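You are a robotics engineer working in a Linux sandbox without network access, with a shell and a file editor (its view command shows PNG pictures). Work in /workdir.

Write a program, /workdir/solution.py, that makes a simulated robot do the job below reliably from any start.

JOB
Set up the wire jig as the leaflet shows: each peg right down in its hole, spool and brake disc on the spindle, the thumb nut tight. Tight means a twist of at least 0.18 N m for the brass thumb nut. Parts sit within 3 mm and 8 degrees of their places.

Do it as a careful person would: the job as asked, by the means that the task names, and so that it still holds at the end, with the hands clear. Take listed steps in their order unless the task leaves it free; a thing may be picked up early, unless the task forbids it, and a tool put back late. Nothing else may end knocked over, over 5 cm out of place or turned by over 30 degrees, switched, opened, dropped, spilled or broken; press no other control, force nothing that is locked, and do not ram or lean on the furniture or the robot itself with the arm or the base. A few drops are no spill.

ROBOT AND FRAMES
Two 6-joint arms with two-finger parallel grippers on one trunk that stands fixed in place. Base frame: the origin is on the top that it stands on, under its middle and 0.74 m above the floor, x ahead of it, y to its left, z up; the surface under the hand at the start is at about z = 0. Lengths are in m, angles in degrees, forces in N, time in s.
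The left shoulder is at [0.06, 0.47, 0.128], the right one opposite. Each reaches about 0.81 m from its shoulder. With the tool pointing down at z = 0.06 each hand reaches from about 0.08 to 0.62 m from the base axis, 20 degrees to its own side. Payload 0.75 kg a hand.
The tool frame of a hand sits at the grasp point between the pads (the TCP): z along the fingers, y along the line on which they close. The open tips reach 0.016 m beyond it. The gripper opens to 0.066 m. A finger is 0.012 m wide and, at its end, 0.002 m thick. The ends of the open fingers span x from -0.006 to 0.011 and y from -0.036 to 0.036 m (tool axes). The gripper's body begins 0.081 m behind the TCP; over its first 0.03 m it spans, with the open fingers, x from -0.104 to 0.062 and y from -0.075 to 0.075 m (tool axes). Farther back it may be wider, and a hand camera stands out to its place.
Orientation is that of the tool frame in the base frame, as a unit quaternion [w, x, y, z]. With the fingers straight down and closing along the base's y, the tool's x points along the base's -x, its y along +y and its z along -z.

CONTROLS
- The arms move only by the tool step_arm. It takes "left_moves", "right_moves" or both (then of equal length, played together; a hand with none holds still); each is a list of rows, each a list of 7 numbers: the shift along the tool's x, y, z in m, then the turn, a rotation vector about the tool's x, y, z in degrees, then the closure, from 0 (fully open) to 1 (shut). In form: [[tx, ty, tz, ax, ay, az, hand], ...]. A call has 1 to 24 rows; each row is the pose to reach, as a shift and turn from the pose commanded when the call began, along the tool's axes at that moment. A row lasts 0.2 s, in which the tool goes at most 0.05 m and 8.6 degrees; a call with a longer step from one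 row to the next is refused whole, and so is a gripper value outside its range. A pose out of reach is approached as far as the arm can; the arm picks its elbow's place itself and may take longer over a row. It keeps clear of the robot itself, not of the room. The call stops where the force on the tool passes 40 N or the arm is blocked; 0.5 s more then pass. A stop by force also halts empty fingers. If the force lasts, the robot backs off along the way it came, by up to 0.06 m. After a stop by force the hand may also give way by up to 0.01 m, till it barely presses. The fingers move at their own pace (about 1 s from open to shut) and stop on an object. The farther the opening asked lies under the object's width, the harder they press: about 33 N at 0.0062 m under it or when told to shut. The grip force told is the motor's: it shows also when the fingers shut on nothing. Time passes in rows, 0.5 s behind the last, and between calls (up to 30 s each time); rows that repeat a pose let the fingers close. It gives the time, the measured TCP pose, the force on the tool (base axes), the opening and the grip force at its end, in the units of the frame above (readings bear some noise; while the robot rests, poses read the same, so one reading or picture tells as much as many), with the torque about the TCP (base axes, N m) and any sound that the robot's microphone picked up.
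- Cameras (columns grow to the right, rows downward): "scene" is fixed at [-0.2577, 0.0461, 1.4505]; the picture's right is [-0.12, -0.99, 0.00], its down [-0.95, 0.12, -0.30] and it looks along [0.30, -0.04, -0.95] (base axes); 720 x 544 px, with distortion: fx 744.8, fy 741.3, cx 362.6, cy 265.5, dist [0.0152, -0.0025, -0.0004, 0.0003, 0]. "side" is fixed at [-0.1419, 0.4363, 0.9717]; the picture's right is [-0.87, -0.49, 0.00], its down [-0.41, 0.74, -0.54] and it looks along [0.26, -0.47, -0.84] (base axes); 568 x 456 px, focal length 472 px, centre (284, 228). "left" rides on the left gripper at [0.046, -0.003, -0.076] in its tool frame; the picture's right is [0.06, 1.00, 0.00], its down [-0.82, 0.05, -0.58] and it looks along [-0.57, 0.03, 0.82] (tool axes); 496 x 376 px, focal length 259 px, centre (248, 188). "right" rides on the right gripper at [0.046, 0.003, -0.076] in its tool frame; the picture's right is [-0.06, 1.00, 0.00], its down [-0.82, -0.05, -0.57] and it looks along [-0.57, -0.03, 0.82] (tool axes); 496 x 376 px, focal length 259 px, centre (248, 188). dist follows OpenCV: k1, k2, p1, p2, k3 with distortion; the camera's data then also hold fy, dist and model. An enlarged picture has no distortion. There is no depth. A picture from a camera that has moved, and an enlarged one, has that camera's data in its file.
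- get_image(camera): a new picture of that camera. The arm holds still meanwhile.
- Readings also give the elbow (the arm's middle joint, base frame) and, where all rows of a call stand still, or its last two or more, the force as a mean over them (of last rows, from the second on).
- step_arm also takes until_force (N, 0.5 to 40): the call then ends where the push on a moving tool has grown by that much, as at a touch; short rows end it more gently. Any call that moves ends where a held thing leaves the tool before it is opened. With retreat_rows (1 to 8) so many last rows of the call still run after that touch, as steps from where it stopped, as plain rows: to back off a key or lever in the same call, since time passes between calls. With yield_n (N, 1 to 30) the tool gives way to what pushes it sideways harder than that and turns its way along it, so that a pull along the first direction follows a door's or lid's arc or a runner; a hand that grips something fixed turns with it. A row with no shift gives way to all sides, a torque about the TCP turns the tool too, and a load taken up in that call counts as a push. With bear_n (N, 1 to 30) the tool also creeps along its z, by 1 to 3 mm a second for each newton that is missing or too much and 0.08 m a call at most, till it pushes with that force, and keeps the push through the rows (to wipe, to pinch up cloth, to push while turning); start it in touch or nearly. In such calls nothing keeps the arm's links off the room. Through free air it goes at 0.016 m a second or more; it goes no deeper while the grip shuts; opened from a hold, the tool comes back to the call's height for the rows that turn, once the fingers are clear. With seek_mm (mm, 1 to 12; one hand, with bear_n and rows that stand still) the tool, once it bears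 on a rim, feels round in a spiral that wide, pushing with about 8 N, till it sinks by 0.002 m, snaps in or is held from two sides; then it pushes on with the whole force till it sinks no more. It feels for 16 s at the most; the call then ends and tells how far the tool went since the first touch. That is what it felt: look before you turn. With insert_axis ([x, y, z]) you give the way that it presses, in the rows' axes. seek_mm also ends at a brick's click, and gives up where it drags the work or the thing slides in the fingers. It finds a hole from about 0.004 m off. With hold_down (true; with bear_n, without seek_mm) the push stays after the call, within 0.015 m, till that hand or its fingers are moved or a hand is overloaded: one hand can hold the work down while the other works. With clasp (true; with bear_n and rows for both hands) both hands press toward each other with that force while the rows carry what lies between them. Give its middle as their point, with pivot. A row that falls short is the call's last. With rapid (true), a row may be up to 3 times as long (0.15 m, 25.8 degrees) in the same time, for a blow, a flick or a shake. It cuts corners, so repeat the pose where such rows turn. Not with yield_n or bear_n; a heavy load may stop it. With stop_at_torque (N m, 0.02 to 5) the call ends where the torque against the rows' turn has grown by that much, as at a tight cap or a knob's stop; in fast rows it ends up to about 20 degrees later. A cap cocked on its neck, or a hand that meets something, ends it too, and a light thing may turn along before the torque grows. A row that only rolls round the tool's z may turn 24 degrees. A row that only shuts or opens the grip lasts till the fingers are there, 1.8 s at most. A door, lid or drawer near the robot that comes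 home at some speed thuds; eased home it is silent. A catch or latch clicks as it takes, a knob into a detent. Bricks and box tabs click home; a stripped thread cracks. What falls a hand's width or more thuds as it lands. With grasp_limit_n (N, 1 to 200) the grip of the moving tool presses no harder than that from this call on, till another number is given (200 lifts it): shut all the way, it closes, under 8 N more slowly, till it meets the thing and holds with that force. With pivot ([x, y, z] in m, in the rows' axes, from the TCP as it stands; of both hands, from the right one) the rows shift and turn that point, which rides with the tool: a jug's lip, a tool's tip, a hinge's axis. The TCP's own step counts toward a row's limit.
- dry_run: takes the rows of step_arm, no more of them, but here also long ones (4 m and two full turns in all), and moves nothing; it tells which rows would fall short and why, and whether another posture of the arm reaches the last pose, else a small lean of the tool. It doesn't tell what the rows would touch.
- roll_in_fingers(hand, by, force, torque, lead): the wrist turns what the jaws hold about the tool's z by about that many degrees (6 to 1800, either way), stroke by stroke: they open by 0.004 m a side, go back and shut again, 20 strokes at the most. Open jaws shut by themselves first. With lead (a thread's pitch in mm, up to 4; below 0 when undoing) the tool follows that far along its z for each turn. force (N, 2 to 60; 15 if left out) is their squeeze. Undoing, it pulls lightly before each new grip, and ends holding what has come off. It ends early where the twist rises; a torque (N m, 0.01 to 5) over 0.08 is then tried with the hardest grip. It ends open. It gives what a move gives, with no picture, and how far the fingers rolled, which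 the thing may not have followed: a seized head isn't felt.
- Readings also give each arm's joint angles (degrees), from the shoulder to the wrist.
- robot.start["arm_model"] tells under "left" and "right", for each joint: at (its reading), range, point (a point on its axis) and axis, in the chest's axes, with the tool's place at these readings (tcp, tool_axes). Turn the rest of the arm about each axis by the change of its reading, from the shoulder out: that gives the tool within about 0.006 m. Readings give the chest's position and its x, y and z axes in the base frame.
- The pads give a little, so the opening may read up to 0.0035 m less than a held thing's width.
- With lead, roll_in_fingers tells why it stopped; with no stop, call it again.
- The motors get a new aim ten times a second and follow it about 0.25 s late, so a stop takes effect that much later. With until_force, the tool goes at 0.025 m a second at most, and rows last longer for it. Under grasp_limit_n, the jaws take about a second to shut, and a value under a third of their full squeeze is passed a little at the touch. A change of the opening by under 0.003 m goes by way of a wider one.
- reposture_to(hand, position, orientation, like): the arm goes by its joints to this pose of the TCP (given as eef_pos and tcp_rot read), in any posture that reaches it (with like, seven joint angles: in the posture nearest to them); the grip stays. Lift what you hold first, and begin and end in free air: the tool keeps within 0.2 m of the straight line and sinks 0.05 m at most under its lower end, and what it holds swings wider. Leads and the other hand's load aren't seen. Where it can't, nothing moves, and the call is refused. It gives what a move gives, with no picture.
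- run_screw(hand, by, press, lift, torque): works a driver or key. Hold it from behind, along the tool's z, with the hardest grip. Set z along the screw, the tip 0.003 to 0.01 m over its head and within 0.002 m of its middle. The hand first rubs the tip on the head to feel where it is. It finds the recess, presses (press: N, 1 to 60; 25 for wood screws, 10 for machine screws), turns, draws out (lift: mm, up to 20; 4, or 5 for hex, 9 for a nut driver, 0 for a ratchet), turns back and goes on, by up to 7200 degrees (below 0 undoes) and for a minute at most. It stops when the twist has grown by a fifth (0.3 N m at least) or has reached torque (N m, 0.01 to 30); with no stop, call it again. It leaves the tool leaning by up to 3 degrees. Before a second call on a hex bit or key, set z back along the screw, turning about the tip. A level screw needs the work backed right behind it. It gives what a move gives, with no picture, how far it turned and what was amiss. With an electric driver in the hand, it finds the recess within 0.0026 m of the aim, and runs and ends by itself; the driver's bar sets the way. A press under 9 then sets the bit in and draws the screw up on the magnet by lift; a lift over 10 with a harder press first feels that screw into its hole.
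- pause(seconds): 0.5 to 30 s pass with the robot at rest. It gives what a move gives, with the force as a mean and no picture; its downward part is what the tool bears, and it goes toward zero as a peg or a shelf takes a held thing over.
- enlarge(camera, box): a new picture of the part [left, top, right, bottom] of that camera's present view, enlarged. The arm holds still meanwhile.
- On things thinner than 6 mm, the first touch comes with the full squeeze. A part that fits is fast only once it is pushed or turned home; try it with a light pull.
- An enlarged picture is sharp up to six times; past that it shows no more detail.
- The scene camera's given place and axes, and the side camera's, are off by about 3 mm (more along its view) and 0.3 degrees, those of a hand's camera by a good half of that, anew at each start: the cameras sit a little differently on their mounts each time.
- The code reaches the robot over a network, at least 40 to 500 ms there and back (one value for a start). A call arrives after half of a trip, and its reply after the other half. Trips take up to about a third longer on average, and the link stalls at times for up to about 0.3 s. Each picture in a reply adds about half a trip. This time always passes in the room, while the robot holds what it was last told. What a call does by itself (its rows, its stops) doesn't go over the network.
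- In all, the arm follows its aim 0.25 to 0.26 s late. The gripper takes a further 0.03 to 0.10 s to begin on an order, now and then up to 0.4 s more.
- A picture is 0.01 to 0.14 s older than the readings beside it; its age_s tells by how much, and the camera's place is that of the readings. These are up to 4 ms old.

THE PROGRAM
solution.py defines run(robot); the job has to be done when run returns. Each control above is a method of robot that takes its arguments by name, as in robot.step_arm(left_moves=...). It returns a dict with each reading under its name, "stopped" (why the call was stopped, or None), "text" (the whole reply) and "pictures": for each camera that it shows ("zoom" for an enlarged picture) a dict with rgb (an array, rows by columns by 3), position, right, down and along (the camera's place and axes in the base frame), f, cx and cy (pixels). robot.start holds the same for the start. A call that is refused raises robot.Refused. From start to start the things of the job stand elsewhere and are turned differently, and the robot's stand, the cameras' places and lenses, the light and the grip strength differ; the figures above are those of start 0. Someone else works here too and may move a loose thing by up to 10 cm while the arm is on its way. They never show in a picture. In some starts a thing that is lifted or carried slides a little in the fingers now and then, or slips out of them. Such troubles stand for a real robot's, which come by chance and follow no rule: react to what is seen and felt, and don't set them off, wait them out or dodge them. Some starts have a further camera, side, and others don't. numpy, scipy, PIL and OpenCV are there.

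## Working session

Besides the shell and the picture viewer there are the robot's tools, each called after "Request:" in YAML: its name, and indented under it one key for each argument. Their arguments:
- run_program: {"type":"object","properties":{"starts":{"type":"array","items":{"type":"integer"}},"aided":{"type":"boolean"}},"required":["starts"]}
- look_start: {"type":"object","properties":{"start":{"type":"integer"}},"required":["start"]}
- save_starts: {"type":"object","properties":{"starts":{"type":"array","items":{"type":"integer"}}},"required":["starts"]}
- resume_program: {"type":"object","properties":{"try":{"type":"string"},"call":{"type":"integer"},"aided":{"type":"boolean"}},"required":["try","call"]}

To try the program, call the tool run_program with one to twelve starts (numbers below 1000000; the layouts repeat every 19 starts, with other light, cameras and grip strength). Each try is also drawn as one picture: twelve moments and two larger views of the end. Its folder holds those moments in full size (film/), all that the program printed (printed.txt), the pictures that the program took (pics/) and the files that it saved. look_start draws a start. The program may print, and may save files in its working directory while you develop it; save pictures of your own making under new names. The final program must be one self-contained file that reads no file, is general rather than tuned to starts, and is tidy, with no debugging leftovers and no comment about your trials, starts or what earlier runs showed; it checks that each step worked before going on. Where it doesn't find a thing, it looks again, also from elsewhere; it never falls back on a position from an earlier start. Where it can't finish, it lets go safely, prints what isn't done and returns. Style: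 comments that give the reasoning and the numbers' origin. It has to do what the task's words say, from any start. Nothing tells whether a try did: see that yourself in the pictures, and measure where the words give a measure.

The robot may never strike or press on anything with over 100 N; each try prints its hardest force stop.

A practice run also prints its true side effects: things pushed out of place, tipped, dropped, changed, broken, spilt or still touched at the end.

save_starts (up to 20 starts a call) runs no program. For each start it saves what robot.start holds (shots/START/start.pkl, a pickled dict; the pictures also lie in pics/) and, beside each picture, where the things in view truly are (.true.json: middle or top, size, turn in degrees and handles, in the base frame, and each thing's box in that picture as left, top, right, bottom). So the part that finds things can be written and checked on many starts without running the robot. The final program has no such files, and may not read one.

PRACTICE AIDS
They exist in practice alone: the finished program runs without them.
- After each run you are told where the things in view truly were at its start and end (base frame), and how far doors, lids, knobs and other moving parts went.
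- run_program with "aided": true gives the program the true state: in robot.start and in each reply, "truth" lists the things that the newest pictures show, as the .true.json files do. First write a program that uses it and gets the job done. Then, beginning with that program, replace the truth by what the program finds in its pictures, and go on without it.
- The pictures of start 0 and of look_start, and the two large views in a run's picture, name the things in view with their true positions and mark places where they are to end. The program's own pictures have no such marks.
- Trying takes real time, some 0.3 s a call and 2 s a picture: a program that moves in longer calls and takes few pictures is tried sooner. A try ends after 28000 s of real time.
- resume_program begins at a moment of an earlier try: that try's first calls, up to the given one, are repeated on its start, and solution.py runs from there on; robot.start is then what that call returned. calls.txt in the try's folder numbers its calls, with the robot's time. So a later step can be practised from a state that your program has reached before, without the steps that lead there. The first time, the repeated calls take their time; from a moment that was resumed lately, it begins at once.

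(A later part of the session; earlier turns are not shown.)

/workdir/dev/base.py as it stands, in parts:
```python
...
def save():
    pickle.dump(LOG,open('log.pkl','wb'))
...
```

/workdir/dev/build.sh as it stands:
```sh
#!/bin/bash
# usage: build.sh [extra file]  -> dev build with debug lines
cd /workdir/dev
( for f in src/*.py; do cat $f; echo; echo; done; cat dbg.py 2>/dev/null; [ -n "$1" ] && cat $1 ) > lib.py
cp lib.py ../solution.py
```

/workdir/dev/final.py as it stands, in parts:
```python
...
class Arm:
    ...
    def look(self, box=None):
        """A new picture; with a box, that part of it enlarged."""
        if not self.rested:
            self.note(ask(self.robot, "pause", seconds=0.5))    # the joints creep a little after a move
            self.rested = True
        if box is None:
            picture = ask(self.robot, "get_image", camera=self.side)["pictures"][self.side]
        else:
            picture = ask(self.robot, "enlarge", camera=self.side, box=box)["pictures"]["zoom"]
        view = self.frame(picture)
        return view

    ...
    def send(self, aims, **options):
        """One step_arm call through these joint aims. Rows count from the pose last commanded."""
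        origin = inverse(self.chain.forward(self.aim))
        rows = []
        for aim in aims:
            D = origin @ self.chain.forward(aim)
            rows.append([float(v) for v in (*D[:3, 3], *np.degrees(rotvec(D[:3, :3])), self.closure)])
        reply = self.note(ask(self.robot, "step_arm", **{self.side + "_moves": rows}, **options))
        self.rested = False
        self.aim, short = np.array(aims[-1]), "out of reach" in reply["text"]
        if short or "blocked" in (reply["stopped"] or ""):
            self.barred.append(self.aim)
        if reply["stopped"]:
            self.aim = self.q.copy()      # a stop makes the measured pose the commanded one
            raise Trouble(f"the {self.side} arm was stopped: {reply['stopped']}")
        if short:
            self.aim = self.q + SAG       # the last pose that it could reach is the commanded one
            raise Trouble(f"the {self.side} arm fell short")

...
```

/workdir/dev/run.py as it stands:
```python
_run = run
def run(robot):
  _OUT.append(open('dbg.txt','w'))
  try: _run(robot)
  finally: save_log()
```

Request:
run_program:
  starts: [316,317,318,319,320,321,322,323,342,361,326,327]

```text
start 316: the program ran to its end; ended at 760 s after 513 calls; force stops 0; side effects: none; picture: runs/031_start316/film.png
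truly, at the start (base frame, m): large black peg middle [0.327, 0.226, 0.025], turned -96.0 degrees; large black peg middle [0.366, 0.121, 0.025], turned -96.0 degrees; medium red peg middle [0.272, 0.182, 0.025], turned -96.0 degrees; medium red peg middle [0.376, 0.221, 0.025], turned -96.0 degrees; medium red peg middle [0.316, 0.127, 0.025], turned -96.0 degrees; small white peg middle [0.277, 0.232, 0.025], turned -96.0 degrees; small white peg middle [0.371, 0.171, 0.025], turned -96.0 degrees; small white peg middle [0.266, 0.132, 0.025], turned -96.0 degrees; small white peg middle [0.321, 0.176, 0.025], turned -96.0 degrees; jig wire spool middle [0.173, -0.315, 0.013], turned -64.0 degrees; brake disc middle [0.268, -0.317, 0.005], turned 180.0 degrees; brass thumb nut middle [0.281, -0.251, 0.007], turned -94.0 degrees; peg block middle [0.321, 0.176, 0.011], turned -96.0 degrees; leaflet middle [0.487, -0.146, 0.133], turned -84.0 degrees
truly, at the end (base frame, m): large black peg middle [0.257, 0.017, 0.03], turned -111.0 degrees; large black peg middle [0.257, -0.047, 0.03], turned -98.0 degrees; medium red peg middle [0.225, 0.049, 0.03], turned -111.0 degrees; medium red peg middle [0.225, -0.079, 0.03], turned -125.0 degrees; medium red peg middle [0.161, -0.015, 0.03], turned -111.0 degrees; small white peg middle [0.193, 0.017, 0.03], turned -126.0 degrees; small white peg middle [0.225, -0.015, 0.03], turned -139.0 degrees; small white peg middle [0.193, -0.047, 0.03], turned -111.0 degrees; small white peg middle [0.289, -0.015, 0.03], turned -110.0 degrees; jig wire spool middle [0.225, -0.143, 0.031], turned -64.0 degrees; brake disc middle [0.225, -0.143, 0.049], turned -165.0 degrees; brass thumb nut middle [0.225, -0.143, 0.061], turned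 -96.0 degrees; peg block middle [0.321, 0.176, 0.011], turned -96.0 degrees; brass wire spool middle [0.53, -0.545, 0.013], turned -90.0 degrees; copper wire spool middle [0.56, -0.465, 0.013], turned -90.0 degrees; leaflet middle [0.487, -0.146, 0.133], turned -84.0 degrees
All parts are seen in their places, and the thumb nut is tight.

start 317: the program ran to its end; ended at 887 s after 516 calls; force stops 0; side effects: none; picture: runs/031_start317/film.png
truly, at the start (base frame, m): large black peg middle [0.216, 0.268, 0.025], turned -88.0 degrees; large black peg middle [0.27, 0.17, 0.025], turned -88.0 degrees; medium red peg middle [0.168, 0.217, 0.025], turned -88.0 degrees; medium red peg middle [0.266, 0.27, 0.025], turned -88.0 degrees; medium red peg middle [0.22, 0.169, 0.025], turned -88.0 degrees; small white peg middle [0.166, 0.267, 0.025], turned -88.0 degrees; small white peg middle [0.268, 0.22, 0.025], turned -88.0 degrees; small white peg middle [0.17, 0.167, 0.025], turned -88.0 degrees; small white peg middle [0.218, 0.218, 0.025], turned -88.0 degrees; jig wire spool middle [0.109, -0.211, 0.013], turned 26.0 degrees; brake disc middle [0.344, -0.273, 0.005], turned -96.0 degrees; brass thumb nut middle [0.388, -0.358, 0.007], turned 58.0 degrees; leaflet middle [0.535, 0.068, 0.133], turned -77.0 degrees; peg block middle [0.218, 0.218, 0.011], turned -88.0 degrees
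truly, at the end (base frame, m): large black peg middle [0.357, -0.047, 0.03], turned -104.0 degrees; large black peg middle [0.357, 0.017, 0.03], turned -88.0 degrees; medium red peg middle [0.261, -0.015, 0.03], turned -87.0 degrees; medium red peg middle [0.325, -0.079, 0.03], turned -103.0 degrees; medium red peg middle [0.325, 0.049, 0.03], turned -88.0 degrees; small white peg middle [0.293, -0.047, 0.03], turned -87.0 degrees; small white peg middle [0.325, -0.015, 0.03], turned -103.0 degrees; small white peg middle [0.293, 0.017, 0.03], turned -73.0 degrees; small white peg middle [0.389, -0.015, 0.03], turned -88.0 degrees; jig wire spool middle [0.325, -0.143, 0.031], turned -4.0 degrees; brake disc middle [0.325, -0.143, 0.049], turned -82.0 degrees; brass thumb nut middle [0.325, -0.143, 0.061], turned 73.0 degrees; peg block middle [0.218, 0.219, 0.011], turned -88.0 degrees
All parts are seen in their places, and the thumb nut is tight.

start 318: the program ran to its end; ended at 957 s after 557 calls; force stops 0; side effects: none; picture: runs/031_start318/film.png
truly, at the start (base frame, m): large black peg middle [0.147, 0.326, 0.025], turned -71.0 degrees; large black peg middle [0.227, 0.247, 0.025], turned -71.0 degrees; medium red peg middle [0.116, 0.262, 0.025], turned -71.0 degrees; medium red peg middle [0.195, 0.342, 0.025], turned -71.0 degrees; medium red peg middle [0.179, 0.231, 0.025], turned -71.0 degrees; small white peg middle [0.1, 0.31, 0.025], turned -71.0 degrees; small white peg middle [0.211, 0.294, 0.025], turned -71.0 degrees; small white peg middle [0.132, 0.215, 0.025], turned -71.0 degrees; small white peg middle [0.163, 0.278, 0.025], turned -71.0 degrees; jig wire spool middle [0.112, -0.267, 0.013], turned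 -90.0 degrees; brake disc middle [0.337, -0.284, 0.005], turned -75.0 degrees; brass thumb nut middle [0.24, -0.27, 0.007], turned -70.0 degrees; brass wire spool middle [0.48, -0.495, 0.013], turned -90.0 degrees; copper wire spool middle [0.51, -0.415, 0.013], turned -90.0 degrees; peg block middle [0.163, 0.278, 0.011], turned -71.0 degrees; leaflet middle [0.405, 0.035, 0.133], turned -87.0 degrees
truly, at the end (base frame, m): large black peg middle [0.207, 0.067, 0.03], turned -86.0 degrees; large black peg middle [0.207, 0.003, 0.03], turned -87.0 degrees; medium red peg middle [0.175, 0.099, 0.03], turned -68.0 degrees; medium red peg middle [0.175, -0.029, 0.03], turned -101.0 degrees; medium red peg middle [0.111, 0.035, 0.03], turned -102.0 degrees; small white peg middle [0.239, 0.035, 0.03], turned -56.0 degrees; small white peg middle [0.143, 0.067, 0.03], turned -101.0 degrees; small white peg middle [0.143, 0.003, 0.03], turned -71.0 degrees; small white peg middle [0.175, 0.035, 0.03], turned -87.0 degrees; jig wire spool middle [0.175, -0.093, 0.031], turned -90.0 degrees; brake disc middle [0.175, -0.093, 0.049], turned -30.0 degrees; brass thumb nut middle [0.175, -0.093, 0.061], turned -56.0 degrees; peg block middle [0.164, 0.278, 0.011], turned -72.0 degrees; brass wire spool middle [0.48, -0.495, 0.013], turned -90.0 degrees; copper wire spool middle [0.51, -0.415, 0.013], turned -90.0 degrees
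All parts are seen in their places, and the thumb nut is tight.

start 319: the program ran to its end; ended at 671 s after 521 calls; force stops 0; side effects: none; picture: runs/031_start319/film.png
truly, at the start (base frame, m): large black peg middle [0.405, 0.35, 0.025], turned -74.0 degrees; large black peg middle [0.481, 0.268, 0.025], turned -74.0 degrees; medium red peg middle [0.371, 0.288, 0.025], turned -74.0 degrees; medium red peg middle [0.453, 0.364, 0.025], turned -74.0 degrees; medium red peg middle [0.433, 0.254, 0.025], turned -74.0 degrees; small white peg middle [0.357, 0.336, 0.025], turned -74.0 degrees; small white peg middle [0.467, 0.316, 0.025], turned -74.0 degrees; small white peg middle [0.385, 0.24, 0.025], turned -74.0 degrees; small white peg middle [0.419, 0.302, 0.025], turned -74.0 degrees; jig wire spool middle [0.274, -0.169, 0.013], turned -24.0 degrees; brake disc middle [0.449, -0.131, 0.005], turned -94.0 degrees; brass thumb nut middle [0.474, -0.333, 0.007], turned 38.0 degrees; brass wire spool middle [0.63, -0.445, 0.013], turned -90.0 degrees; copper wire spool middle [0.66, -0.365, 0.013], turned -90.0 degrees; peg block middle [0.419, 0.302, 0.011], turned -74.0 degrees
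truly, at the end (base frame, m): large black peg middle [0.357, 0.117, 0.03], turned -104.0 degrees; large black peg middle [0.357, 0.053, 0.03], turned -89.0 degrees; medium red peg middle [0.261, 0.085, 0.03], turned -104.0 degrees; medium red peg middle [0.325, 0.021, 0.03], turned -119.0 degrees; medium red peg middle [0.325, 0.149, 0.03], turned -89.0 degrees; small white peg middle [0.293, 0.117, 0.03], turned -118.0 degrees; small white peg middle [0.325, 0.085, 0.03], turned -122.0 degrees; small white peg middle [0.389, 0.085, 0.03], turned -87.0 degrees; small white peg middle [0.293, 0.053, 0.03], turned -105.0 degrees; jig wire spool middle [0.325, -0.043, 0.031], turned -19.0 degrees; brake disc middle [0.325, -0.043, 0.049], turned -78.0 degrees; brass thumb nut middle [0.325, -0.043, 0.061], turned 64.0 degrees; peg block middle [0.418, 0.302, 0.011], turned -74.0 degrees; black earring card middle [0.321, -0.793, 0.039], turned -90.0 degrees
All parts are seen in their places, and the thumb nut is tight.

start 320: the program ran to its end; ended at 705 s after 499 calls; force stops 0; side effects: none; picture: runs/031_start320/film.png
truly, at the start (base frame, m): large black peg middle [0.12, 0.26, 0.025], turned -102.0 degrees; large black peg middle [0.149, 0.152, 0.025], turned -102.0 degrees; medium red peg middle [0.061, 0.221, 0.025], turned -102.0 degrees; medium red peg middle [0.169, 0.25, 0.025], turned -102.0 degrees; medium red peg middle [0.1, 0.162, 0.025], turned -102.0 degrees; small white peg middle [0.071, 0.27, 0.025], turned -102.0 degrees; small white peg middle [0.159, 0.201, 0.025], turned -102.0 degrees; small white peg middle [0.051, 0.172, 0.025], turned -102.0 degrees; small white peg middle [0.11, 0.211, 0.025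], turned -102.0 degrees; jig wire spool middle [0.113, -0.245, 0.013], turned -93.0 degrees; brake disc middle [0.344, -0.333, 0.005], turned 61.0 degrees; brass thumb nut middle [0.042, -0.303, 0.007], turned -139.0 degrees; brass wire spool middle [0.48, -0.545, 0.013], turned -90.0 degrees; copper wire spool middle [0.51, -0.465, 0.013], turned -90.0 degrees; peg block middle [0.11, 0.211, 0.011], turned -102.0 degrees; leaflet middle [0.388, -0.078, 0.133], turned -89.0 degrees
truly, at the end (base frame, m): large black peg middle [0.207, -0.047, 0.03], turned -101.0 degrees; large black peg middle [0.207, 0.017, 0.03], turned -101.0 degrees; medium red peg middle [0.111, -0.015, 0.03], turned -100.0 degrees; medium red peg middle [0.175, 0.049, 0.03], turned -117.0 degrees; medium red peg middle [0.175, -0.079, 0.03], turned -102.0 degrees; small white peg middle [0.239, -0.015, 0.03], turned -87.0 degrees; small white peg middle [0.143, -0.047, 0.03], turned -101.0 degrees; small white peg middle [0.175, -0.015, 0.03], turned -87.0 degrees; small white peg middle [0.143, 0.017, 0.03], turned -102.0 degrees; jig wire spool middle [0.175, -0.143, 0.031], turned -92.0 degrees; brake disc middle [0.175, -0.143, 0.049], turned -90.0 degrees; brass thumb nut middle [0.175, -0.143, 0.061], turned -169.0 degrees; brass wire spool middle [0.48, -0.545, 0.013], turned -90.0 degrees; copper wire spool middle [0.51, -0.465, 0.013], turned -90.0 degrees; peg block middle [0.11, 0.211, 0.011], turned -102.0 degrees; leaflet middle [0.388, -0.078, 0.133], turned -89.0 degrees
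All parts are seen in their places, and the thumb nut is tight.

start 321: the program ran to its end; ended at 824 s after 492 calls; force stops 0; side effects: none; picture: runs/031_start321/film.png
truly, at the start (base frame, m): large black peg middle [0.28, 0.264, 0.025], turned -123.0 degrees; large black peg middle [0.267, 0.153, 0.025], turned -123.0 degrees; medium red peg middle [0.211, 0.249, 0.025], turned -123.0 degrees; medium red peg middle [0.322, 0.236, 0.025], turned -123.0 degrees; medium red peg middle [0.225, 0.18, 0.025], turned -123.0 degrees; small white peg middle [0.238, 0.291, 0.025], turned -123.0 degrees; small white peg middle [0.295, 0.195, 0.025], turned -123.0 degrees; small white peg middle [0.184, 0.207, 0.025], turned -123.0 degrees; small white peg middle [0.253, 0.222, 0.025], turned -123.0 degrees; jig wire spool middle [0.18, -0.176, 0.013], turned -124.0 degrees; brake disc middle [0.37, -0.25, 0.005], turned -64.0 degrees; brass thumb nut middle [0.469, -0.42, 0.007], turned -149.0 degrees; peg block middle [0.253, 0.222, 0.011], turned -123.0 degrees; leaflet middle [0.567, 0.003, 0.133], turned -89.0 degrees
truly, at the end (base frame, m): large black peg middle [0.357, -0.047, 0.03], turned -138.0 degrees; large black peg middle [0.357, 0.017, 0.03], turned -123.0 degrees; medium red peg middle [0.325, 0.049, 0.03], turned -123.0 degrees; medium red peg middle [0.325, -0.079, 0.03], turned -138.0 degrees; medium red peg middle [0.261, -0.015, 0.03], turned -138.0 degrees; small white peg middle [0.389, -0.015, 0.03], turned -138.0 degrees; small white peg middle [0.293, 0.017, 0.03], turned -138.0 degrees; small white peg middle [0.325, -0.015, 0.03], turned -123.0 degrees; small white peg middle [0.293, -0.047,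 0.03], turned -123.0 degrees; jig wire spool middle [0.325, -0.143, 0.031], turned -153.0 degrees; brake disc middle [0.325, -0.143, 0.049], turned -49.0 degrees; brass thumb nut middle [0.325, -0.143, 0.061], turned -120.0 degrees; peg block middle [0.252, 0.221, 0.011], turned -123.0 degrees
All parts are seen in their places, and the thumb nut is tight.

start 322: the program ran to its end; ended at 690 s after 521 calls; force stops 0; side effects: none; picture: runs/031_start322/film.png
truly, at the start (base frame, m): large black peg middle [0.256, 0.295, 0.025], turned -74.0 degrees; large black peg middle [0.332, 0.213, 0.025], turned -74.0 degrees; medium red peg middle [0.222, 0.233, 0.025], turned -74.0 degrees; medium red peg middle [0.304, 0.309, 0.025], turned -74.0 degrees; medium red peg middle [0.284, 0.199, 0.025], turned -74.0 degrees; small white peg middle [0.208, 0.281, 0.025], turned -74.0 degrees; small white peg middle [0.318, 0.261, 0.025], turned -74.0 degrees; small white peg middle [0.236, 0.185, 0.025], turned -74.0 degrees; small white peg middle [0.27, 0.247, 0.025], turned -74.0 degrees; jig wire spool middle [0.238, -0.257, 0.013], turned 119.0 degrees; brake disc middle [0.319, -0.3, 0.005], turned 139.0 degrees; brass thumb nut middle [0.401, -0.385, 0.007], turned 77.0 degrees; brass wire spool middle [0.58, -0.545, 0.013], turned -90.0 degrees; copper wire spool middle [0.61, -0.465, 0.013], turned -90.0 degrees; peg block middle [0.27, 0.247, 0.011], turned -74.0 degrees; leaflet middle [0.562, -0.118, 0.133], turned -87.0 degrees
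truly, at the end (base frame, m): large black peg middle [0.307, 0.017, 0.03], turned -89.0 degrees; large black peg middle [0.307, -0.047, 0.03], turned -88.0 degrees; medium red peg middle [0.275, 0.049, 0.03], turned -72.0 degrees; medium red peg middle [0.211, -0.015, 0.03], turned -119.0 degrees; medium red peg middle [0.275, -0.079, 0.03], turned -104.0 degrees; small white peg middle [0.339, -0.015, 0.03], turned -74.0 degrees; small white peg middle [0.275, -0.015, 0.03], turned -88.0 degrees; small white peg middle [0.243, 0.017, 0.03], turned -89.0 degrees; small white peg middle [0.243, -0.047, 0.03], turned -103.0 degrees; jig wire spool middle [0.275, -0.143, 0.031], turned 134.0 degrees; brake disc middle [0.275, -0.143, 0.049], turned 169.0 degrees; brass thumb nut middle [0.275, -0.143, 0.061], turned 104.0 degrees; peg block middle [0.27, 0.247, 0.011], turned -74.0 degrees; brass wire spool middle [0.58, -0.545, 0.013], turned -90.0 degrees; copper wire spool middle [0.61, -0.465, 0.013], turned -90.0 degrees
All parts are seen in their places, and the thumb nut is tight.

start 323: the program ran to its end; ended at 739 s after 519 calls; force stops 0; side effects: none; picture: runs/031_start323/film.png
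truly, at the start (base frame, m): large black peg middle [0.145, 0.293, 0.025], turned -115.0 degrees; large black peg middle [0.149, 0.181, 0.025], turned -115.0 degrees; medium red peg middle [0.078, 0.268, 0.025], turned -115.0 degrees; medium red peg middle [0.19, 0.272, 0.025], turned -115.0 degrees; medium red peg middle [0.103, 0.202, 0.025], turned -115.0 degrees; small white peg middle [0.099, 0.314, 0.025], turned -115.0 degrees; small white peg middle [0.169, 0.227, 0.025], turned -115.0 degrees; small white peg middle [0.058, 0.223, 0.025], turned -115.0 degrees; small white peg middle [0.124, 0.248, 0.025], turned -115.0 degrees; jig wire spool middle [0.017, -0.218, 0.013], turned -88.0 degrees; brake disc middle [0.195, -0.263, 0.005], turned 74.0 degrees; brass thumb nut middle [0.122, -0.251, 0.007], turned 94.0 degrees; brass wire spool middle [0.48, -0.545, 0.013], turned -90.0 degrees; copper wire spool middle [0.51, -0.465, 0.013], turned -90.0 degrees; peg block middle [0.124, 0.248, 0.011], turned -115.0 degrees
truly, at the end (base frame, m): large black peg middle [0.207, -0.047, 0.03], turned -130.0 degrees; large black peg middle [0.207, 0.017, 0.03], turned -119.0 degrees; medium red peg middle [0.175, 0.049, 0.03], turned -99.0 degrees; medium red peg middle [0.175, -0.079, 0.03], turned -130.0 degrees; medium red peg middle [0.111, -0.015, 0.03], turned -135.0 degrees; small white peg middle [0.143, 0.017, 0.03], turned -115.0 degrees; small white peg middle [0.143, -0.047, 0.03], turned -129.0 degrees; small white peg middle [0.239, -0.015, 0.03], turned -101.0 degrees; small white peg middle [0.175, -0.015, 0.03], turned -115.0 degrees; jig wire spool middle [0.175, -0.143, 0.031], turned -118.0 degrees; brake disc middle [0.175, -0.143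, 0.049], turned 89.0 degrees; brass thumb nut middle [0.175, -0.143, 0.061], turned 75.0 degrees; brass wire spool middle [0.48, -0.545, 0.013], turned -90.0 degrees; peg block middle [0.123, 0.246, 0.011], turned -114.0 degrees; copper wire spool middle [0.51, -0.465, 0.013], turned -90.0 degrees
All parts are seen in their places, and the thumb nut is tight.

start 342: the program ran to its end; ended at 842 s after 545 calls; force stops 0; side effects: none; picture: runs/031_start342/film.png
truly, at the start (base frame, m): large black peg middle [0.145, 0.293, 0.025], turned -115.0 degrees; large black peg middle [0.149, 0.181, 0.025], turned -115.0 degrees; medium red peg middle [0.078, 0.268, 0.025], turned -115.0 degrees; medium red peg middle [0.19, 0.272, 0.025], turned -115.0 degrees; medium red peg middle [0.103, 0.202, 0.025], turned -115.0 degrees; small white peg middle [0.099, 0.314, 0.025], turned -115.0 degrees; small white peg middle [0.169, 0.227, 0.025], turned -115.0 degrees; small white peg middle [0.058, 0.223, 0.025], turned -115.0 degrees; small white peg middle [0.124, 0.248, 0.025], turned -115.0 degrees; jig wire spool middle [0.017, -0.218, 0.013], turned -88.0 degrees; brake disc middle [0.195, -0.263, 0.005], turned 74.0 degrees; brass thumb nut middle [0.122, -0.251, 0.007], turned 94.0 degrees; brass wire spool middle [0.48, -0.545, 0.013], turned -90.0 degrees; copper wire spool middle [0.51, -0.465, 0.013], turned -90.0 degrees; peg block middle [0.124, 0.248, 0.011], turned -115.0 degrees
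truly, at the end (base frame, m): large black peg middle [0.207, 0.017, 0.03], turned -130.0 degrees; large black peg middle [0.207, -0.047, 0.03], turned -115.0 degrees; medium red peg middle [0.111, -0.015, 0.03], turned -115.0 degrees; medium red peg middle [0.175, 0.049, 0.03], turned -130.0 degrees; medium red peg middle [0.175, -0.079, 0.03], turned -117.0 degrees; small white peg middle [0.143, 0.017, 0.03], turned -115.0 degrees; small white peg middle [0.143, -0.047, 0.03], turned -130.0 degrees; small white peg middle [0.239, -0.015, 0.03], turned -101.0 degrees; small white peg middle [0.175, -0.015, 0.03], turned -115.0 degrees; jig wire spool middle [0.175, -0.143, 0.031], turned -59.0 degrees; brake disc middle [0.175, -0.142, 0.049], turned 89.0 degrees; brass thumb nut middle [0.175, -0.143, 0.061], turned 75.0 degrees; peg block middle [0.123, 0.247, 0.011], turned -115.0 degrees; brass wire spool middle [0.48, -0.545, 0.013], turned -90.0 degrees; copper wire spool middle [0.51, -0.465, 0.013], turned -90.0 degrees
Trouble: the right arm was stopped: stopped in row 7 (right hand): the held thing left the tool; the commanded pose is now the measured one.
All parts are seen in their places, and the thumb nut is tight.

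start 361: the program ran to its end; ended at 801 s after 508 calls; force stops 0; side effects: none; picture: runs/031_start361/film.png
truly, at the start (base frame, m): large black peg middle [0.145, 0.293, 0.025], turned -115.0 degrees; large black peg middle [0.149, 0.181, 0.025], turned -115.0 degrees; medium red peg middle [0.078, 0.268, 0.025], turned -115.0 degrees; medium red peg middle [0.19, 0.272, 0.025], turned -115.0 degrees; medium red peg middle [0.103, 0.202, 0.025], turned -115.0 degrees; small white peg middle [0.099, 0.314, 0.025], turned -115.0 degrees; small white peg middle [0.169, 0.227, 0.025], turned -115.0 degrees; small white peg middle [0.058, 0.223, 0.025], turned -115.0 degrees; small white peg middle [0.124, 0.248, 0.025], turned -115.0 degrees; jig wire spool middle [0.017, -0.218, 0.013], turned -88.0 degrees; brake disc middle [0.195, -0.263, 0.005], turned 74.0 degrees; brass thumb nut middle [0.122, -0.251, 0.007], turned 94.0 degrees; brass wire spool middle [0.48, -0.545, 0.013], turned -90.0 degrees; copper wire spool middle [0.51, -0.465, 0.013], turned -90.0 degrees; peg block middle [0.124, 0.248, 0.011], turned -115.0 degrees
truly, at the end (base frame, m): large black peg middle [0.207, 0.017, 0.03], turned -129.0 degrees; large black peg middle [0.207, -0.047, 0.03], turned -115.0 degrees; medium red peg middle [0.175, 0.049, 0.03], turned -99.0 degrees; medium red peg middle [0.175, -0.079, 0.03], turned -130.0 degrees; medium red peg middle [0.111, -0.015, 0.03], turned -129.0 degrees; small white peg middle [0.143, -0.047, 0.03], turned -115.0 degrees; small white peg middle [0.143, 0.017, 0.03], turned -129.0 degrees; small white peg middle [0.239, -0.015, 0.03], turned -99.0 degrees; small white peg middle [0.175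, -0.015, 0.03], turned -113.0 degrees; jig wire spool middle [0.175, -0.143, 0.031], turned -119.0 degrees; brake disc middle [0.175, -0.143, 0.049], turned 89.0 degrees; brass thumb nut middle [0.175, -0.143, 0.061], turned 74.0 degrees; peg block middle [0.125, 0.248, 0.011], turned -114.0 degrees; brass wire spool middle [0.48, -0.545, 0.013], turned -90.0 degrees; copper wire spool middle [0.51, -0.465, 0.013], turned -90.0 degrees
All parts are seen in their places, and the thumb nut is tight.

start 326: the program ran to its end; ended at 737 s after 567 calls; force stops 0; side effects: none; picture: runs/031_start326/film.png
truly, at the start (base frame, m): large black peg middle [0.329, 0.305, 0.025], turned -78.0 degrees; large black peg middle [0.399, 0.217, 0.025], turned -78.0 degrees; medium red peg middle [0.29, 0.245, 0.025], turned -78.0 degrees; medium red peg middle [0.378, 0.315, 0.025], turned -78.0 degrees; medium red peg middle [0.35, 0.207, 0.025], turned -78.0 degrees; small white peg middle [0.28, 0.294, 0.025], turned -78.0 degrees; small white peg middle [0.388, 0.266, 0.025], turned -78.0 degrees; small white peg middle [0.322, 0.139, 0.006], turned 11.0 degrees; small white peg middle [0.339, 0.256, 0.025], turned -78.0 degrees; jig wire spool middle [0.198, -0.316, 0.013], turned 34.0 degrees; brake disc middle [0.368, -0.321, 0.005], turned 31.0 degrees; brass thumb nut middle [0.208, -0.432, 0.007], turned -78.0 degrees; leaflet middle [0.543, -0.059, 0.133], turned -90.0 degrees; peg block middle [0.339, 0.256, 0.011], turned -78.0 degrees
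truly, at the end (base frame, m): large black peg middle [0.307, 0.017, 0.03], turned -108.0 degrees; large black peg middle [0.307, -0.047, 0.03], turned -109.0 degrees; medium red peg middle [0.275, 0.049, 0.03], turned -93.0 degrees; medium red peg middle [0.275, -0.079, 0.03], turned -123.0 degrees; medium red peg middle [0.211, -0.015, 0.03], turned -108.0 degrees; small white peg middle [0.275, -0.015, 0.03], turned -93.0 degrees; small white peg middle [0.243, -0.047, 0.03], turned -123.0 degrees; small white peg middle [0.339, -0.015, 0.03], turned 94.0 degrees; small white peg middle [0.243, 0.017, 0.03], turned -108.0 degrees; jig wire spool middle [0.275, -0.143, 0.031], turned 48.0 degrees; brake disc middle [0.275, -0.143, 0.049], turned 61.0 degrees; brass thumb nut middle [0.275, -0.143, 0.061], turned -51.0 degrees; peg block middle [0.339, 0.255, 0.011], turned -78.0 degrees; brass wire spool middle [0.58, -0.545, 0.013], turned -90.0 degrees; copper wire spool middle [0.61, -0.465, 0.013], turned -90.0 degrees
All parts are seen in their places, and the thumb nut is tight.

start 327: the program ran to its end; ended at 768 s after 546 calls; force stops 0; side effects: none; picture: runs/031_start327/film.png
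truly, at the start (base frame, m): large black peg middle [0.204, 0.292, 0.025], turned -121.0 degrees; large black peg middle [0.196, 0.181, 0.025], turned -121.0 degrees; medium red peg middle [0.135, 0.274, 0.025], turned -121.0 degrees; medium red peg middle [0.247, 0.267, 0.025], turned -121.0 degrees; medium red peg middle [0.153, 0.206, 0.025], turned -121.0 degrees; small white peg middle [0.161, 0.318, 0.025], turned -121.0 degrees; small white peg middle [0.221, 0.224, 0.025], turned -121.0 degrees; small white peg middle [0.11, 0.231, 0.025], turned -121.0 degrees; small white peg middle [0.178, 0.249, 0.025], turned -121.0 degrees; jig wire spool middle [0.255, -0.266, 0.013], turned -134.0 degrees; brake disc middle [0.373, -0.217, 0.005], turned 152.0 degrees; brass thumb nut middle [0.451, -0.396, 0.007], turned -131.0 degrees; brass wire spool middle [0.58, -0.545, 0.013], turned -90.0 degrees; copper wire spool middle [0.61, -0.465, 0.013], turned -90.0 degrees; peg block middle [0.178, 0.249, 0.011], turned -121.0 degrees; leaflet middle [0.534, -0.067, 0.133], turned -91.0 degrees
truly, at the end (base frame, m): large black peg middle [0.307, -0.047, 0.03], turned -137.0 degrees; large black peg middle [0.307, 0.017, 0.03], turned -121.0 degrees; medium red peg middle [0.211, -0.015, 0.03], turned -120.0 degrees; medium red peg middle [0.275, 0.049, 0.03], turned -138.0 degrees; medium red peg middle [0.275, -0.079, 0.03], turned -121.0 degrees; small white peg middle [0.243, 0.017, 0.03], turned -121.0 degrees; small white peg middle [0.275, -0.015, 0.03], turned -120.0 degrees; small white peg middle [0.339, -0.015, 0.03], turned -105.0 degrees; small white peg middle [0.243, -0.047, 0.03], turned -137.0 degrees; jig wire spool middle [0.275, -0.143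, 0.031], turned -118.0 degrees; brake disc middle [0.275, -0.143, 0.049], turned 169.0 degrees; brass thumb nut middle [0.275, -0.143, 0.061], turned -101.0 degrees; peg block middle [0.179, 0.248, 0.011], turned -120.0 degrees; brass wire spool middle [0.58, -0.545, 0.013], turned -90.0 degrees; copper wire spool middle [0.61, -0.465, 0.013], turned -90.0 degrees
Trouble: the brake disc is no longer where it was.
All parts are seen in their places, and the thumb nut is tight.
```

```bash
cd /workdir/dev; cat dbg.py; grep -n "TROUBLE" -B3 -A3 src/00_head.py; ./build.sh run.py
```

```text
# ---- development logging
import pickle as _pickle, time as _time
LOG = []
def keep_view(arm, view, picture):
    LOG.append(dict(kind='pic', side=arm.side, pic=picture, T=view.T.copy(), tool=arm.T, q=arm.q.copy(), width=arm.width, hidden=view.hidden, cam=arm.camera, tag=TAG[0], time=arm.reply['time']))
def keep_move(arm, before, aims, options):
    LOG.append(dict(kind='move', side=arm.side, before=before, aim0=arm.aim.copy(), aims=np.array(aims), q=arm.q.copy(), T=arm.T, options=options, tag=TAG[0], r={k: v for k, v in arm.reply.items() if k != 'pictures'}))
TAG = ['']
def dbg(*a):
    print(*[np.array2string(x, precision=2, suppress_small=True, max_line_width=200) if isinstance(x, np.ndarray) else (f'{x:.2f}' if isinstance(x, float) else x) for x in a], flush=True, file=_OUT[0] if _OUT else None)
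def save_log():
    _pickle.dump(LOG, open('log.pkl', 'wb'))
COL, SPOTS, NODES = [], [], []
_OUT = []
IGNORE = ()
35-        yield
36-    except Exception as trouble:
37-        print(f"Trouble: {trouble}.")
38:        dbg("TROUBLE", str(trouble), '' if isinstance(trouble, Trouble) else 'ERROR ' + __import__('traceback').format_exc())  # DBG
39-
40-
41-def ask(robot, control, **arguments):
```

Request:
run_program:
  starts: [304,342]

```text
start 304: the program ran to its end; ended at 912 s after 518 calls; force stops 0; side effects: none; picture: runs/032_start304/film.png
truly, at the start (base frame, m): large black peg middle [0.145, 0.293, 0.025], turned -115.0 degrees; large black peg middle [0.149, 0.181, 0.025], turned -115.0 degrees; medium red peg middle [0.078, 0.268, 0.025], turned -115.0 degrees; medium red peg middle [0.19, 0.272, 0.025], turned -115.0 degrees; medium red peg middle [0.103, 0.202, 0.025], turned -115.0 degrees; small white peg middle [0.099, 0.314, 0.025], turned -115.0 degrees; small white peg middle [0.169, 0.227, 0.025], turned -115.0 degrees; small white peg middle [0.058, 0.223, 0.025], turned -115.0 degrees; small white peg middle [0.124, 0.248, 0.025], turned -115.0 degrees; jig wire spool middle [0.017, -0.218, 0.013], turned -88.0 degrees; brake disc middle [0.195, -0.263, 0.005], turned 74.0 degrees; brass thumb nut middle [0.122, -0.251, 0.007], turned 94.0 degrees; brass wire spool middle [0.48, -0.545, 0.013], turned -90.0 degrees; copper wire spool middle [0.51, -0.465, 0.013], turned -90.0 degrees; peg block middle [0.124, 0.248, 0.011], turned -115.0 degrees
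truly, at the end (base frame, m): large black peg middle [0.207, -0.047, 0.03], turned -129.0 degrees; large black peg middle [0.207, 0.017, 0.03], turned -116.0 degrees; medium red peg middle [0.111, -0.015, 0.03], turned -115.0 degrees; medium red peg middle [0.175, -0.079, 0.03], turned -130.0 degrees; medium red peg middle [0.175, 0.049, 0.03], turned -116.0 degrees; small white peg middle [0.143, 0.017, 0.03], turned -113.0 degrees; small white peg middle [0.143, -0.047, 0.03], turned -130.0 degrees; small white peg middle [0.239, -0.015, 0.03], turned -100.0 degrees; small white peg middle [0.175, -0.015, 0.03], turned -117.0 degrees; jig wire spool middle [0.175, -0.143, 0.031], turned -119.0 degrees; brake disc middle [0.175, -0.143, 0.049], turned 89.0 degrees; brass thumb nut middle [0.175, -0.143, 0.061], turned 71.0 degrees; peg block middle [0.126, 0.248, 0.011], turned -115.0 degrees; brass wire spool middle [0.48, -0.545, 0.013], turned -90.0 degrees; copper wire spool middle [0.51, -0.465, 0.013], turned -90.0 degrees
All parts are seen in their places, and the thumb nut is tight.

start 342: the program ran to its end; ended at 812 s after 525 calls; force stops 0; side effects: none; picture: runs/032_start342/film.png
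truly, at the start (base frame, m): large black peg middle [0.145, 0.293, 0.025], turned -115.0 degrees; large black peg middle [0.149, 0.181, 0.025], turned -115.0 degrees; medium red peg middle [0.078, 0.268, 0.025], turned -115.0 degrees; medium red peg middle [0.19, 0.272, 0.025], turned -115.0 degrees; medium red peg middle [0.103, 0.202, 0.025], turned -115.0 degrees; small white peg middle [0.099, 0.314, 0.025], turned -115.0 degrees; small white peg middle [0.169, 0.227, 0.025], turned -115.0 degrees; small white peg middle [0.058, 0.223, 0.025], turned -115.0 degrees; small white peg middle [0.124, 0.248, 0.025], turned -115.0 degrees; jig wire spool middle [0.017, -0.218, 0.013], turned -88.0 degrees; brake disc middle [0.195, -0.263, 0.005], turned 74.0 degrees; brass thumb nut middle [0.122, -0.251, 0.007], turned 94.0 degrees; brass wire spool middle [0.48, -0.545, 0.013], turned -90.0 degrees; copper wire spool middle [0.51, -0.465, 0.013], turned -90.0 degrees; peg block middle [0.124, 0.248, 0.011], turned -115.0 degrees
truly, at the end (base frame, m): large black peg middle [0.207, 0.017, 0.03], turned -130.0 degrees; large black peg middle [0.207, -0.047, 0.03], turned -115.0 degrees; medium red peg middle [0.111, -0.015, 0.03], turned -115.0 degrees; medium red peg middle [0.175, 0.049, 0.03], turned -129.0 degrees; medium red peg middle [0.175, -0.079, 0.03], turned -117.0 degrees; small white peg middle [0.143, 0.017, 0.03], turned -114.0 degrees; small white peg middle [0.175, -0.015, 0.03], turned -129.0 degrees; small white peg middle [0.239, -0.015, 0.03], turned -99.0 degrees; small white peg middle [0.143, -0.047, 0.03], turned -114.0 degrees; jig wire spool middle [0.175, -0.143, 0.031], turned -119.0 degrees; brake disc middle [0.175, -0.142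, 0.049], turned 89.0 degrees; brass thumb nut middle [0.175, -0.143, 0.061], turned 64.0 degrees; peg block middle [0.126, 0.248, 0.011], turned -114.0 degrees; brass wire spool middle [0.48, -0.545, 0.013], turned -90.0 degrees; copper wire spool middle [0.51, -0.465, 0.013], turned -90.0 degrees
All parts are seen in their places, and the thumb nut is tight.
```

```bash
cd /workdir; awk '$2>380 && $2<600' runs/030_start304/calls.txt | awk '{printf "%s:%s:%s ", $1,$2,$4}' | sed 's/step_arm/S/g; s/enlarge/E/g; s/get_image/G/g; s/pause/P/g' | fold -w 220; echo; ls runs/030_start304/pics | grep png | sed -n '65,105p' | tr '\n' ' '; grep -n "==\|TROUBLE\|plan\|identify" runs/032_start304/dbg.txt | tail -22 | cut -c1-150; grep -n "snug\|tight\|stroke" runs/032_start342/dbg.txt | tail -8
```

```text
223:380.6:S 224:382.0:P 225:382.5:E 226:384.8:S 227:386.0:S 228:387.4:S 229:389.1:S 230:390.9:S 231:392.4:S 232:395.9:S 233:397.0:S 234:398.5:P 235:398.9:G 236:399.8:E 237:401.4:S 238:403.2:S 239:404.9:S 240:406.4:P 241:
406.9:E 242:408.5:S 243:410.1:S 244:411.9:S 245:413.5:S 246:414.9:P 247:415.5:G 248:416.1:E 249:420.4:S 250:421.9:P 251:422.4:E 252:425.9:S 253:427.3:S 254:428.8:P 255:429.2:E 256:430.8:S 257:433.2:S 258:434.3:S 259:435.
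5:S 260:436.7:S 261:438.1:S 262:439.7:S 263:441.5:S 264:443.1:S 265:446.5:S 266:447.7:S 267:449.2:P 268:449.7:G 269:450.4:E 270:452.1:S 271:453.6:S 272:454.9:S 273:456.4:P 274:456.9:E 275:458.6:S 276:460.2:S 277:462.2:S 
278:463.8:S 279:465.2:P 280:465.7:G 281:466.5:E 282:471.5:S 283:472.9:P 284:473.4:E 285:478.6:S 286:479.9:S 287:481.3:P 288:481.8:E 289:484.1:S 290:485.5:S 291:487.3:S 292:489.0:S 293:490.6:S 294:494.9:S 295:496.1:S 296:
497.5:P 297:498.0:G 298:498.9:E 299:500.6:S 300:502.2:S 301:503.8:S 302:505.2:P 303:505.7:E 304:507.4:S 305:508.9:S 306:510.8:S 307:512.4:S 308:513.9:P 309:514.4:G 310:515.1:E 311:520.0:S 312:524.0:S 313:525.5:P 314:526.
0:G 315:529.5:S 316:530.9:P 317:531.4:G 318:537.2:S 319:538.7:P 320:539.1:G 321:541.8:S 322:543.2:P 323:543.7:G 324:547.6:S 325:549.1:P 326:549.6:G 327:553.7:S 328:555.1:P 329:555.6:E 330:557.9:S 331:559.2:S 332:560.8:P 
333:561.3:E 334:563.0:S 335:564.3:S 336:566.0:S 337:567.7:S 338:569.9:S 339:571.4:P 340:571.8:G 341:572.5:E 342:576.7:S 343:578.2:P 344:578.7:G 345:579.3:E 346:583.7:S 347:585.1:P 348:585.6:E 349:591.9:S 350:592.4:E 351:
593.0:E 352:593.7:E 353:594.5:E 354:595.1:E 355:595.8:E 356:596.4:E 357:597.1:E 
258_zoom.png 262_zoom.png 273_left.png 274_zoom.png 280_zoom.png 286_left.png 287_zoom.png 290_zoom.png 295_zoom.png 308_left.png 309_zoom.png 315_zoom.png 321_left.png 322_zoom.png 325_zoom.png 330_zoom.png 339_left.png 340_zoom.png 346_zoom.png 352_left.png 353_zoom.png 357_right.png 361_right.png 364_right.png 367_right.png 370_right.png 373_zoom.png 378_zoom.png 385_right.png 386_zoom.png 389_right.png 390_zoom.png 393_zoom.png 396_zoom.png 397_zoom.png 398_zoom.png 399_zoom.png 400_zoom.png 401_zoom.png 402_zoom.png 403_zoom.png 105:plan left white peg 0.05 -0.00
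106:plan right white peg 3.18 45.00
116:== white peg 0 426.60
117:identify white peg [0.66 0.49 0.4  0.66] [-0.07  0.05  0.  ] 1.00 21.00
118:plan left white peg 0.02 -0.00
119:plan right white peg 3.43 45.00
129:== white peg 0 472.00
130:identify white peg [0.74 0.48 0.45 0.74] [0.08 1.09 0.  ] 1.00 21.00
131:plan left white peg 0.04 -0.00
132:plan right white peg 2.72 40.00
142:== spool 0 521.90
149:identify spool [0.7 0.7] [ 0.15 -0.08  0.  ] 1.00 -0.00
150:plan left spool 2.03 32.00
151:plan right spool 0.06 -0.00
161:== brake disc 0 602.30
162:identify brake disc [0.68 0.68] [-0.15  0.22  0.  ] 1.00 -0.00
163:plan left brake disc 9.00 None
164:plan right brake disc 0.41 -0.00
174:== thumb nut 0 645.50
175:identify thumb nut [0.68 0.68 0.26] [-0.02  0.05  0.  ] 1.00 -0.00
176:plan left thumb nut 9.00 None
177:plan right thumb nut 0.04 -0.00
186:stroke 20 56.62 [-0.61 -0.5  -0.31] 27.00 -156.72
187:stroke 20 55.53 [-0.19 -0.07  1.31] 27.00 -156.72
188:stroke 200 54.44 [-0.06  0.05  0.22] 26.30 -156.72
189:snug -3.41 26.30 [  0.08   1.07 -20.  ]
190:stroke 200 54.00 [ 0.38 -0.04 -0.79] 27.00 -54.22
191:not tight 0 0.26 26.30 0.32
192:stroke 200 54.00 [ 0.25  0.29 -0.72] 26.60 -43.22
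193:tight 1 0.26 10.94 26.30 0.05
```

```bash
cd /workdir; awk '$2<385' runs/030_start304/calls.txt | awk '{printf "%s", ($4=="pause")? " " int($2) "P":$4}' | sed 's/step_arm/S/g; s/enlarge/E/g; s/get_image/G/g' | fold -w 220; echo; python3 - <<'E'
from PIL import Image
import glob
d='/workdir/runs/030_start304/pics/'
names=['373','378','393','406','407','408','409','414','420','426','428','429','430','434','435','436','437','440']
fs=[glob.glob(d+n+'_*.png')[0] for n in names]
W=Image.new('RGB',(6*260,3*220))
for k,f in enumerate(fs):
    im=Image.open(f); im.thumbnail((258,218)); W.paste(im,(k%6*260,k//6*220))
W.save('/tmp/m304.png')
E
```

```text
SSEEEEEEEEES 36PGS 42PGS 49PGS 55PGS 60PGS 66PESS 72PESSSSSSS 87PGESSSS 96PESSSS 104PGES 112PESS 121PESSSSSSSSS 139PGESSS 147PESSSS 156PGES 165PESS 174PESSSSSSS 190PGESSS 197PESSSS 205PGES 212PESS 218PESSSSSSS 233PGESSS 
240PESSSS 249PGES 255PESS 260PESSSSSSS 277PGESSSSS 288PESSSS 297PGES 304PGES 311PGES 318PESSS 332PESSSSSSSSS 351PGESSSSS 361PESSSS 370PGES 376PESS 382PES
```

View /tmp/m304.png

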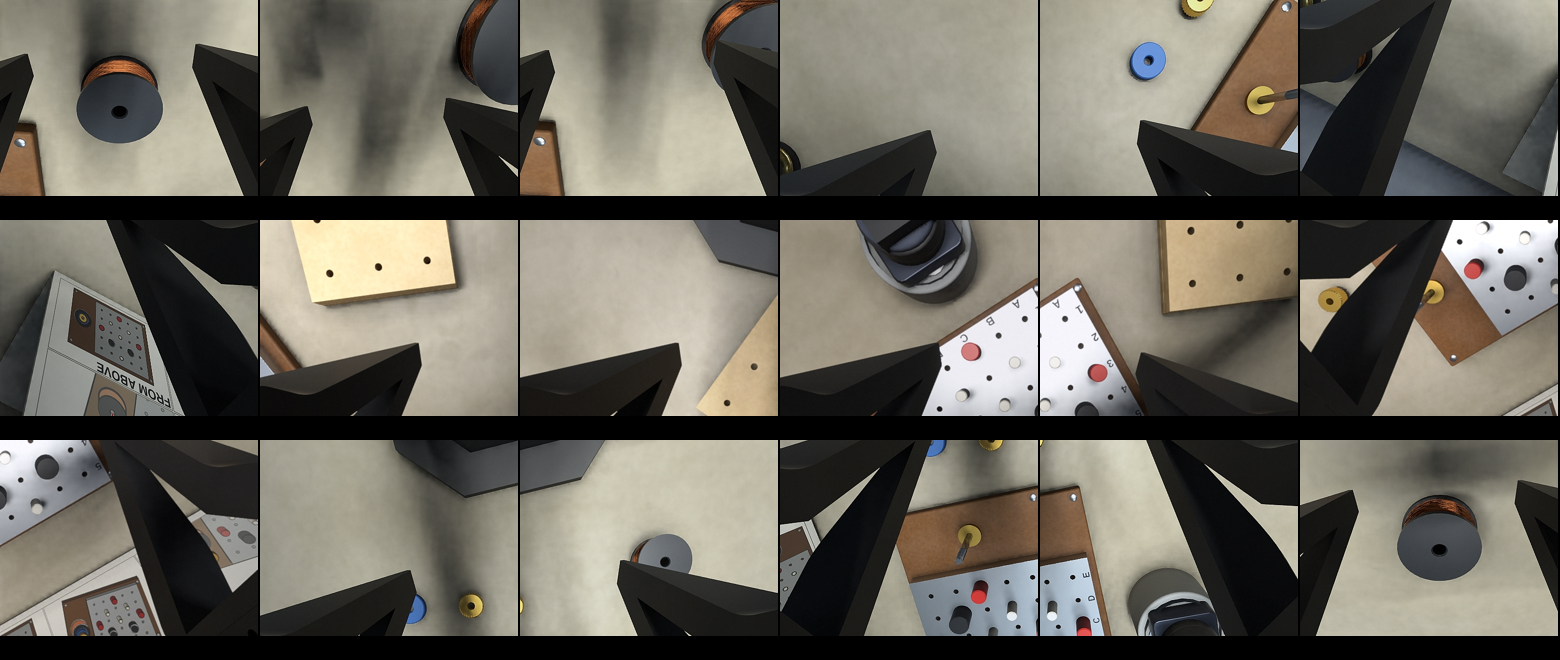

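```bash
cd /workdir; python3 - <<'E'
from PIL import Image
import glob
d='/workdir/runs/030_start304/pics/'
fs=[glob.glob(d+str(n)+'_*.png')[0] for n in range(396,404)]
W=Image.new('RGB',(4*380,2*290))
for k,f in enumerate(fs):
    im=Image.open(f); im.thumbnail((378,288)); W.paste(im,(k%4*380,k//4*290))
W.save('/tmp/m304b.png')
E
sed -n 140,249p dev/src/27_bench.py | grep -v "# DBG"
```

```text
    def rest(self, view, kind, T):
        """A pose found on the table's level, moved along the line of sight onto what is there.
        The block may not be known yet, so a standing peg is taken to be in it at least."""
        middle = apply(T, kind.middle)
        pixel = view.project(middle)
        level = self.level(view.on_level(pixel, middle[2] + BLOCK_Z))
        if kind in PEGS and stands(T):
            level = max(level, BLOCK_Z)
        return shifted(T, view.on_level(pixel, middle[2] + level) - middle)

    def clearings(self, near):
        """Places between the arms to set a part down, the roomiest and nearest first; 9 cm is
        room enough for the gripper."""
        spots = box_points([0.14, -0.34, 0], [0.44, 0.34, 0], 0.04)
        room = np.minimum(self.gaps(spots), 0.09) - 0.1 * np.linalg.norm(spots - near, axis=1)
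        return spots[np.argsort(-room)]

    def veil(self, plan, arms):
        """Mark what the robot and the leaflet hide in a view from above."""
        for T, radius, bottom, top in self.posts + arms:
            plan.hide(apply(T, np.vstack([radius * ring(12) + z * UP for z in np.linspace(bottom, top, 8)])))
        if self.leaflet is not None:
            plan.hide(apply(self.leaflet, box_points([-0.21, 0, 0], [0.21, 0.297, 0], 0.05)))
        return plan

    def open_ground(self, plan):
        """The pixels of a view from above in which a loose part might show."""
        mask = 1 - plan.hidden
        taken = [(part.middle, part.kind.radius) for part in self.fitted] + [(self.spindle[:3, 3], 0.012)]
        for place, radius in taken:
            cv2.circle(mask, [int(v) for v in plan.project(place)], int(radius * plan.f[0] / plan.eye[2]), 0, -1)
        return mask > 0

    def spot_block(self, edges):
        """The peg block's pose, or None. Pegs in its 3 x 3 holes speak for a find."""
        poses = [pose(rot([0, 0, k * 2 * DEG]), BLOCK_Z * UP) for k in range(45)]
        pegs = np.array([part.middle for part in self.loose if part.kind in PEGS])
        best, top = None, 0.56      # the jig's plate alone matches up to 0.52
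        for T in edges.search(BLOCK, poses, self.open_ground(edges.view), 4):
            score, T = edges.fit(BLOCK, T, [3 * MM, 3 * MM, 0, 0, 0, 2 * DEG])
            score += 0.05 * len(match(apply(T, BLOCK_HOLES), pegs, 4 * MM)[0])
            if score > top and apart(T[:3, 3], self.jig[:3, 3]) > 2 * BLOCK_HALF:
                best, top = T, score
        return best

    def spot(self, edges, kind, poses):
        """The parts of a kind that a view from above seems to show in one of these poses. Seen
        askew, a part's foot may be taken for its top, hence the reach of the second fit."""
        places = edges.search(kind.shown(poses[0]), poses, self.open_ground(edges.view), 14)
        parts = [refit(edges, kind, self.rest(edges.view, kind, T), 0.5 * kind.height, 15 * DEG) for T in places]
        return [part for part in parts if part.score > WORTH_A_LOOK and not any(map(part.overlaps, self.fitted))]

    def lacking(self, wanted, least):
        """The kinds of which fewer are listed, with that score at least, than `wanted` has."""
        return [kind for kind in dict.fromkeys(wanted)
                if sum(part.kind is kind and part.score > least for part in self.loose) < wanted.count(kind)]

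    def take_in(self, plan, wanted, elusive=()):
        """List the loose things that a view from above shows. `wanted` has the kind of each part
        still to be fitted. Fallen ones are sought where too few stand, and of `elusive` kinds."""
        edges = Edges(plan, blur=1.0)
        for kind in dict.fromkeys(wanted + [OTHER_SPOOL] * (SPOOL in wanted)):
            self.loose = distinct(self.loose + self.spot(edges, kind, [np.eye(4)]))
        block = self.spot_block(edges)
        self.block = self.block if block is None else block
        for kind in dict.fromkeys([*self.lacking(wanted, SURE), *elusive]):
            found = self.spot(edges, kind, fallen(kind, np.zeros(3), 24))
            if kind in ONE_WAY_UP:
                found += self.spot(edges, kind, [on_head(kind, np.zeros(3))])
            self.loose = distinct(self.loose + found)

    def correct(self, part, seen):
        """Replace an entry by what was seen from close by, if anything. The block and its other
        pegs were listed from the same far view as a peg in it, so they are as far off."""
        self.loose.remove(part)
        if seen is None:
            return
        sunk = all(stands(T) and abs(T[2, 3] - BLOCK_Z) < MM for T in (part.T, seen.T))
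        if sunk and self.level(part.middle) == BLOCK_Z:
            shift = at_height(seen.middle - part.middle, 0)
            for other in self.loose:
                other.T = shifted(other.T, shift * (self.level(other.middle) == BLOCK_Z))
            self.block = shifted(self.block, shift)
        self.loose = [other for other in self.loose if not other.overlaps(seen)] + [seen]

    def identify(self, edges, part, reach):
        """The part as a close view shows it near its listed place, or None. A far view doesn't
        tell which way up a peg or nut is, whether a peg is in a hole or balanced on its pin (it
        looks 6 % larger then), or on which side of a step a part is, so all of these are tried.
        In deep shade a weak find will do, if it is just where a clear one was listed."""
        kind, poses = part.kind, [part.T]
        levels = {self.level(place) for place in part.middle + 0.5 * reach * ring(6)}
        grounds = [at_height(part.middle, z) for z in levels]
        for ground in grounds:
            poses.append(upright(ground - kind.tip))
            if kind in ONE_WAY_UP:
                poses.append(on_head(kind, ground))
            if kind in PEGS and ground[2] > BOARD_Z + MM:
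                poses.append(upright(ground))
        finds = [refit(edges, kind, T, reach) for T in poses]
        if max(find.score for find in finds) < SURE or tipped(part.T):
            finds += [refit(edges, kind, T, reach) for ground in grounds for T in fallen(kind, ground, 8)]
        for find in finds:
            find.score *= not any(map(find.overlaps, self.fitted))
        best = max(finds, key=lambda find: find.score + 0.04 * (find is finds[0]))      # a tie goes to the listed pose
        confirmed = part.score > LIKELY and best is finds[0] and apart(best.middle, part.middle) < 3 * MM
        return best if best.score > (WORTH_A_LOOK if confirmed else LIKELY) else None
```

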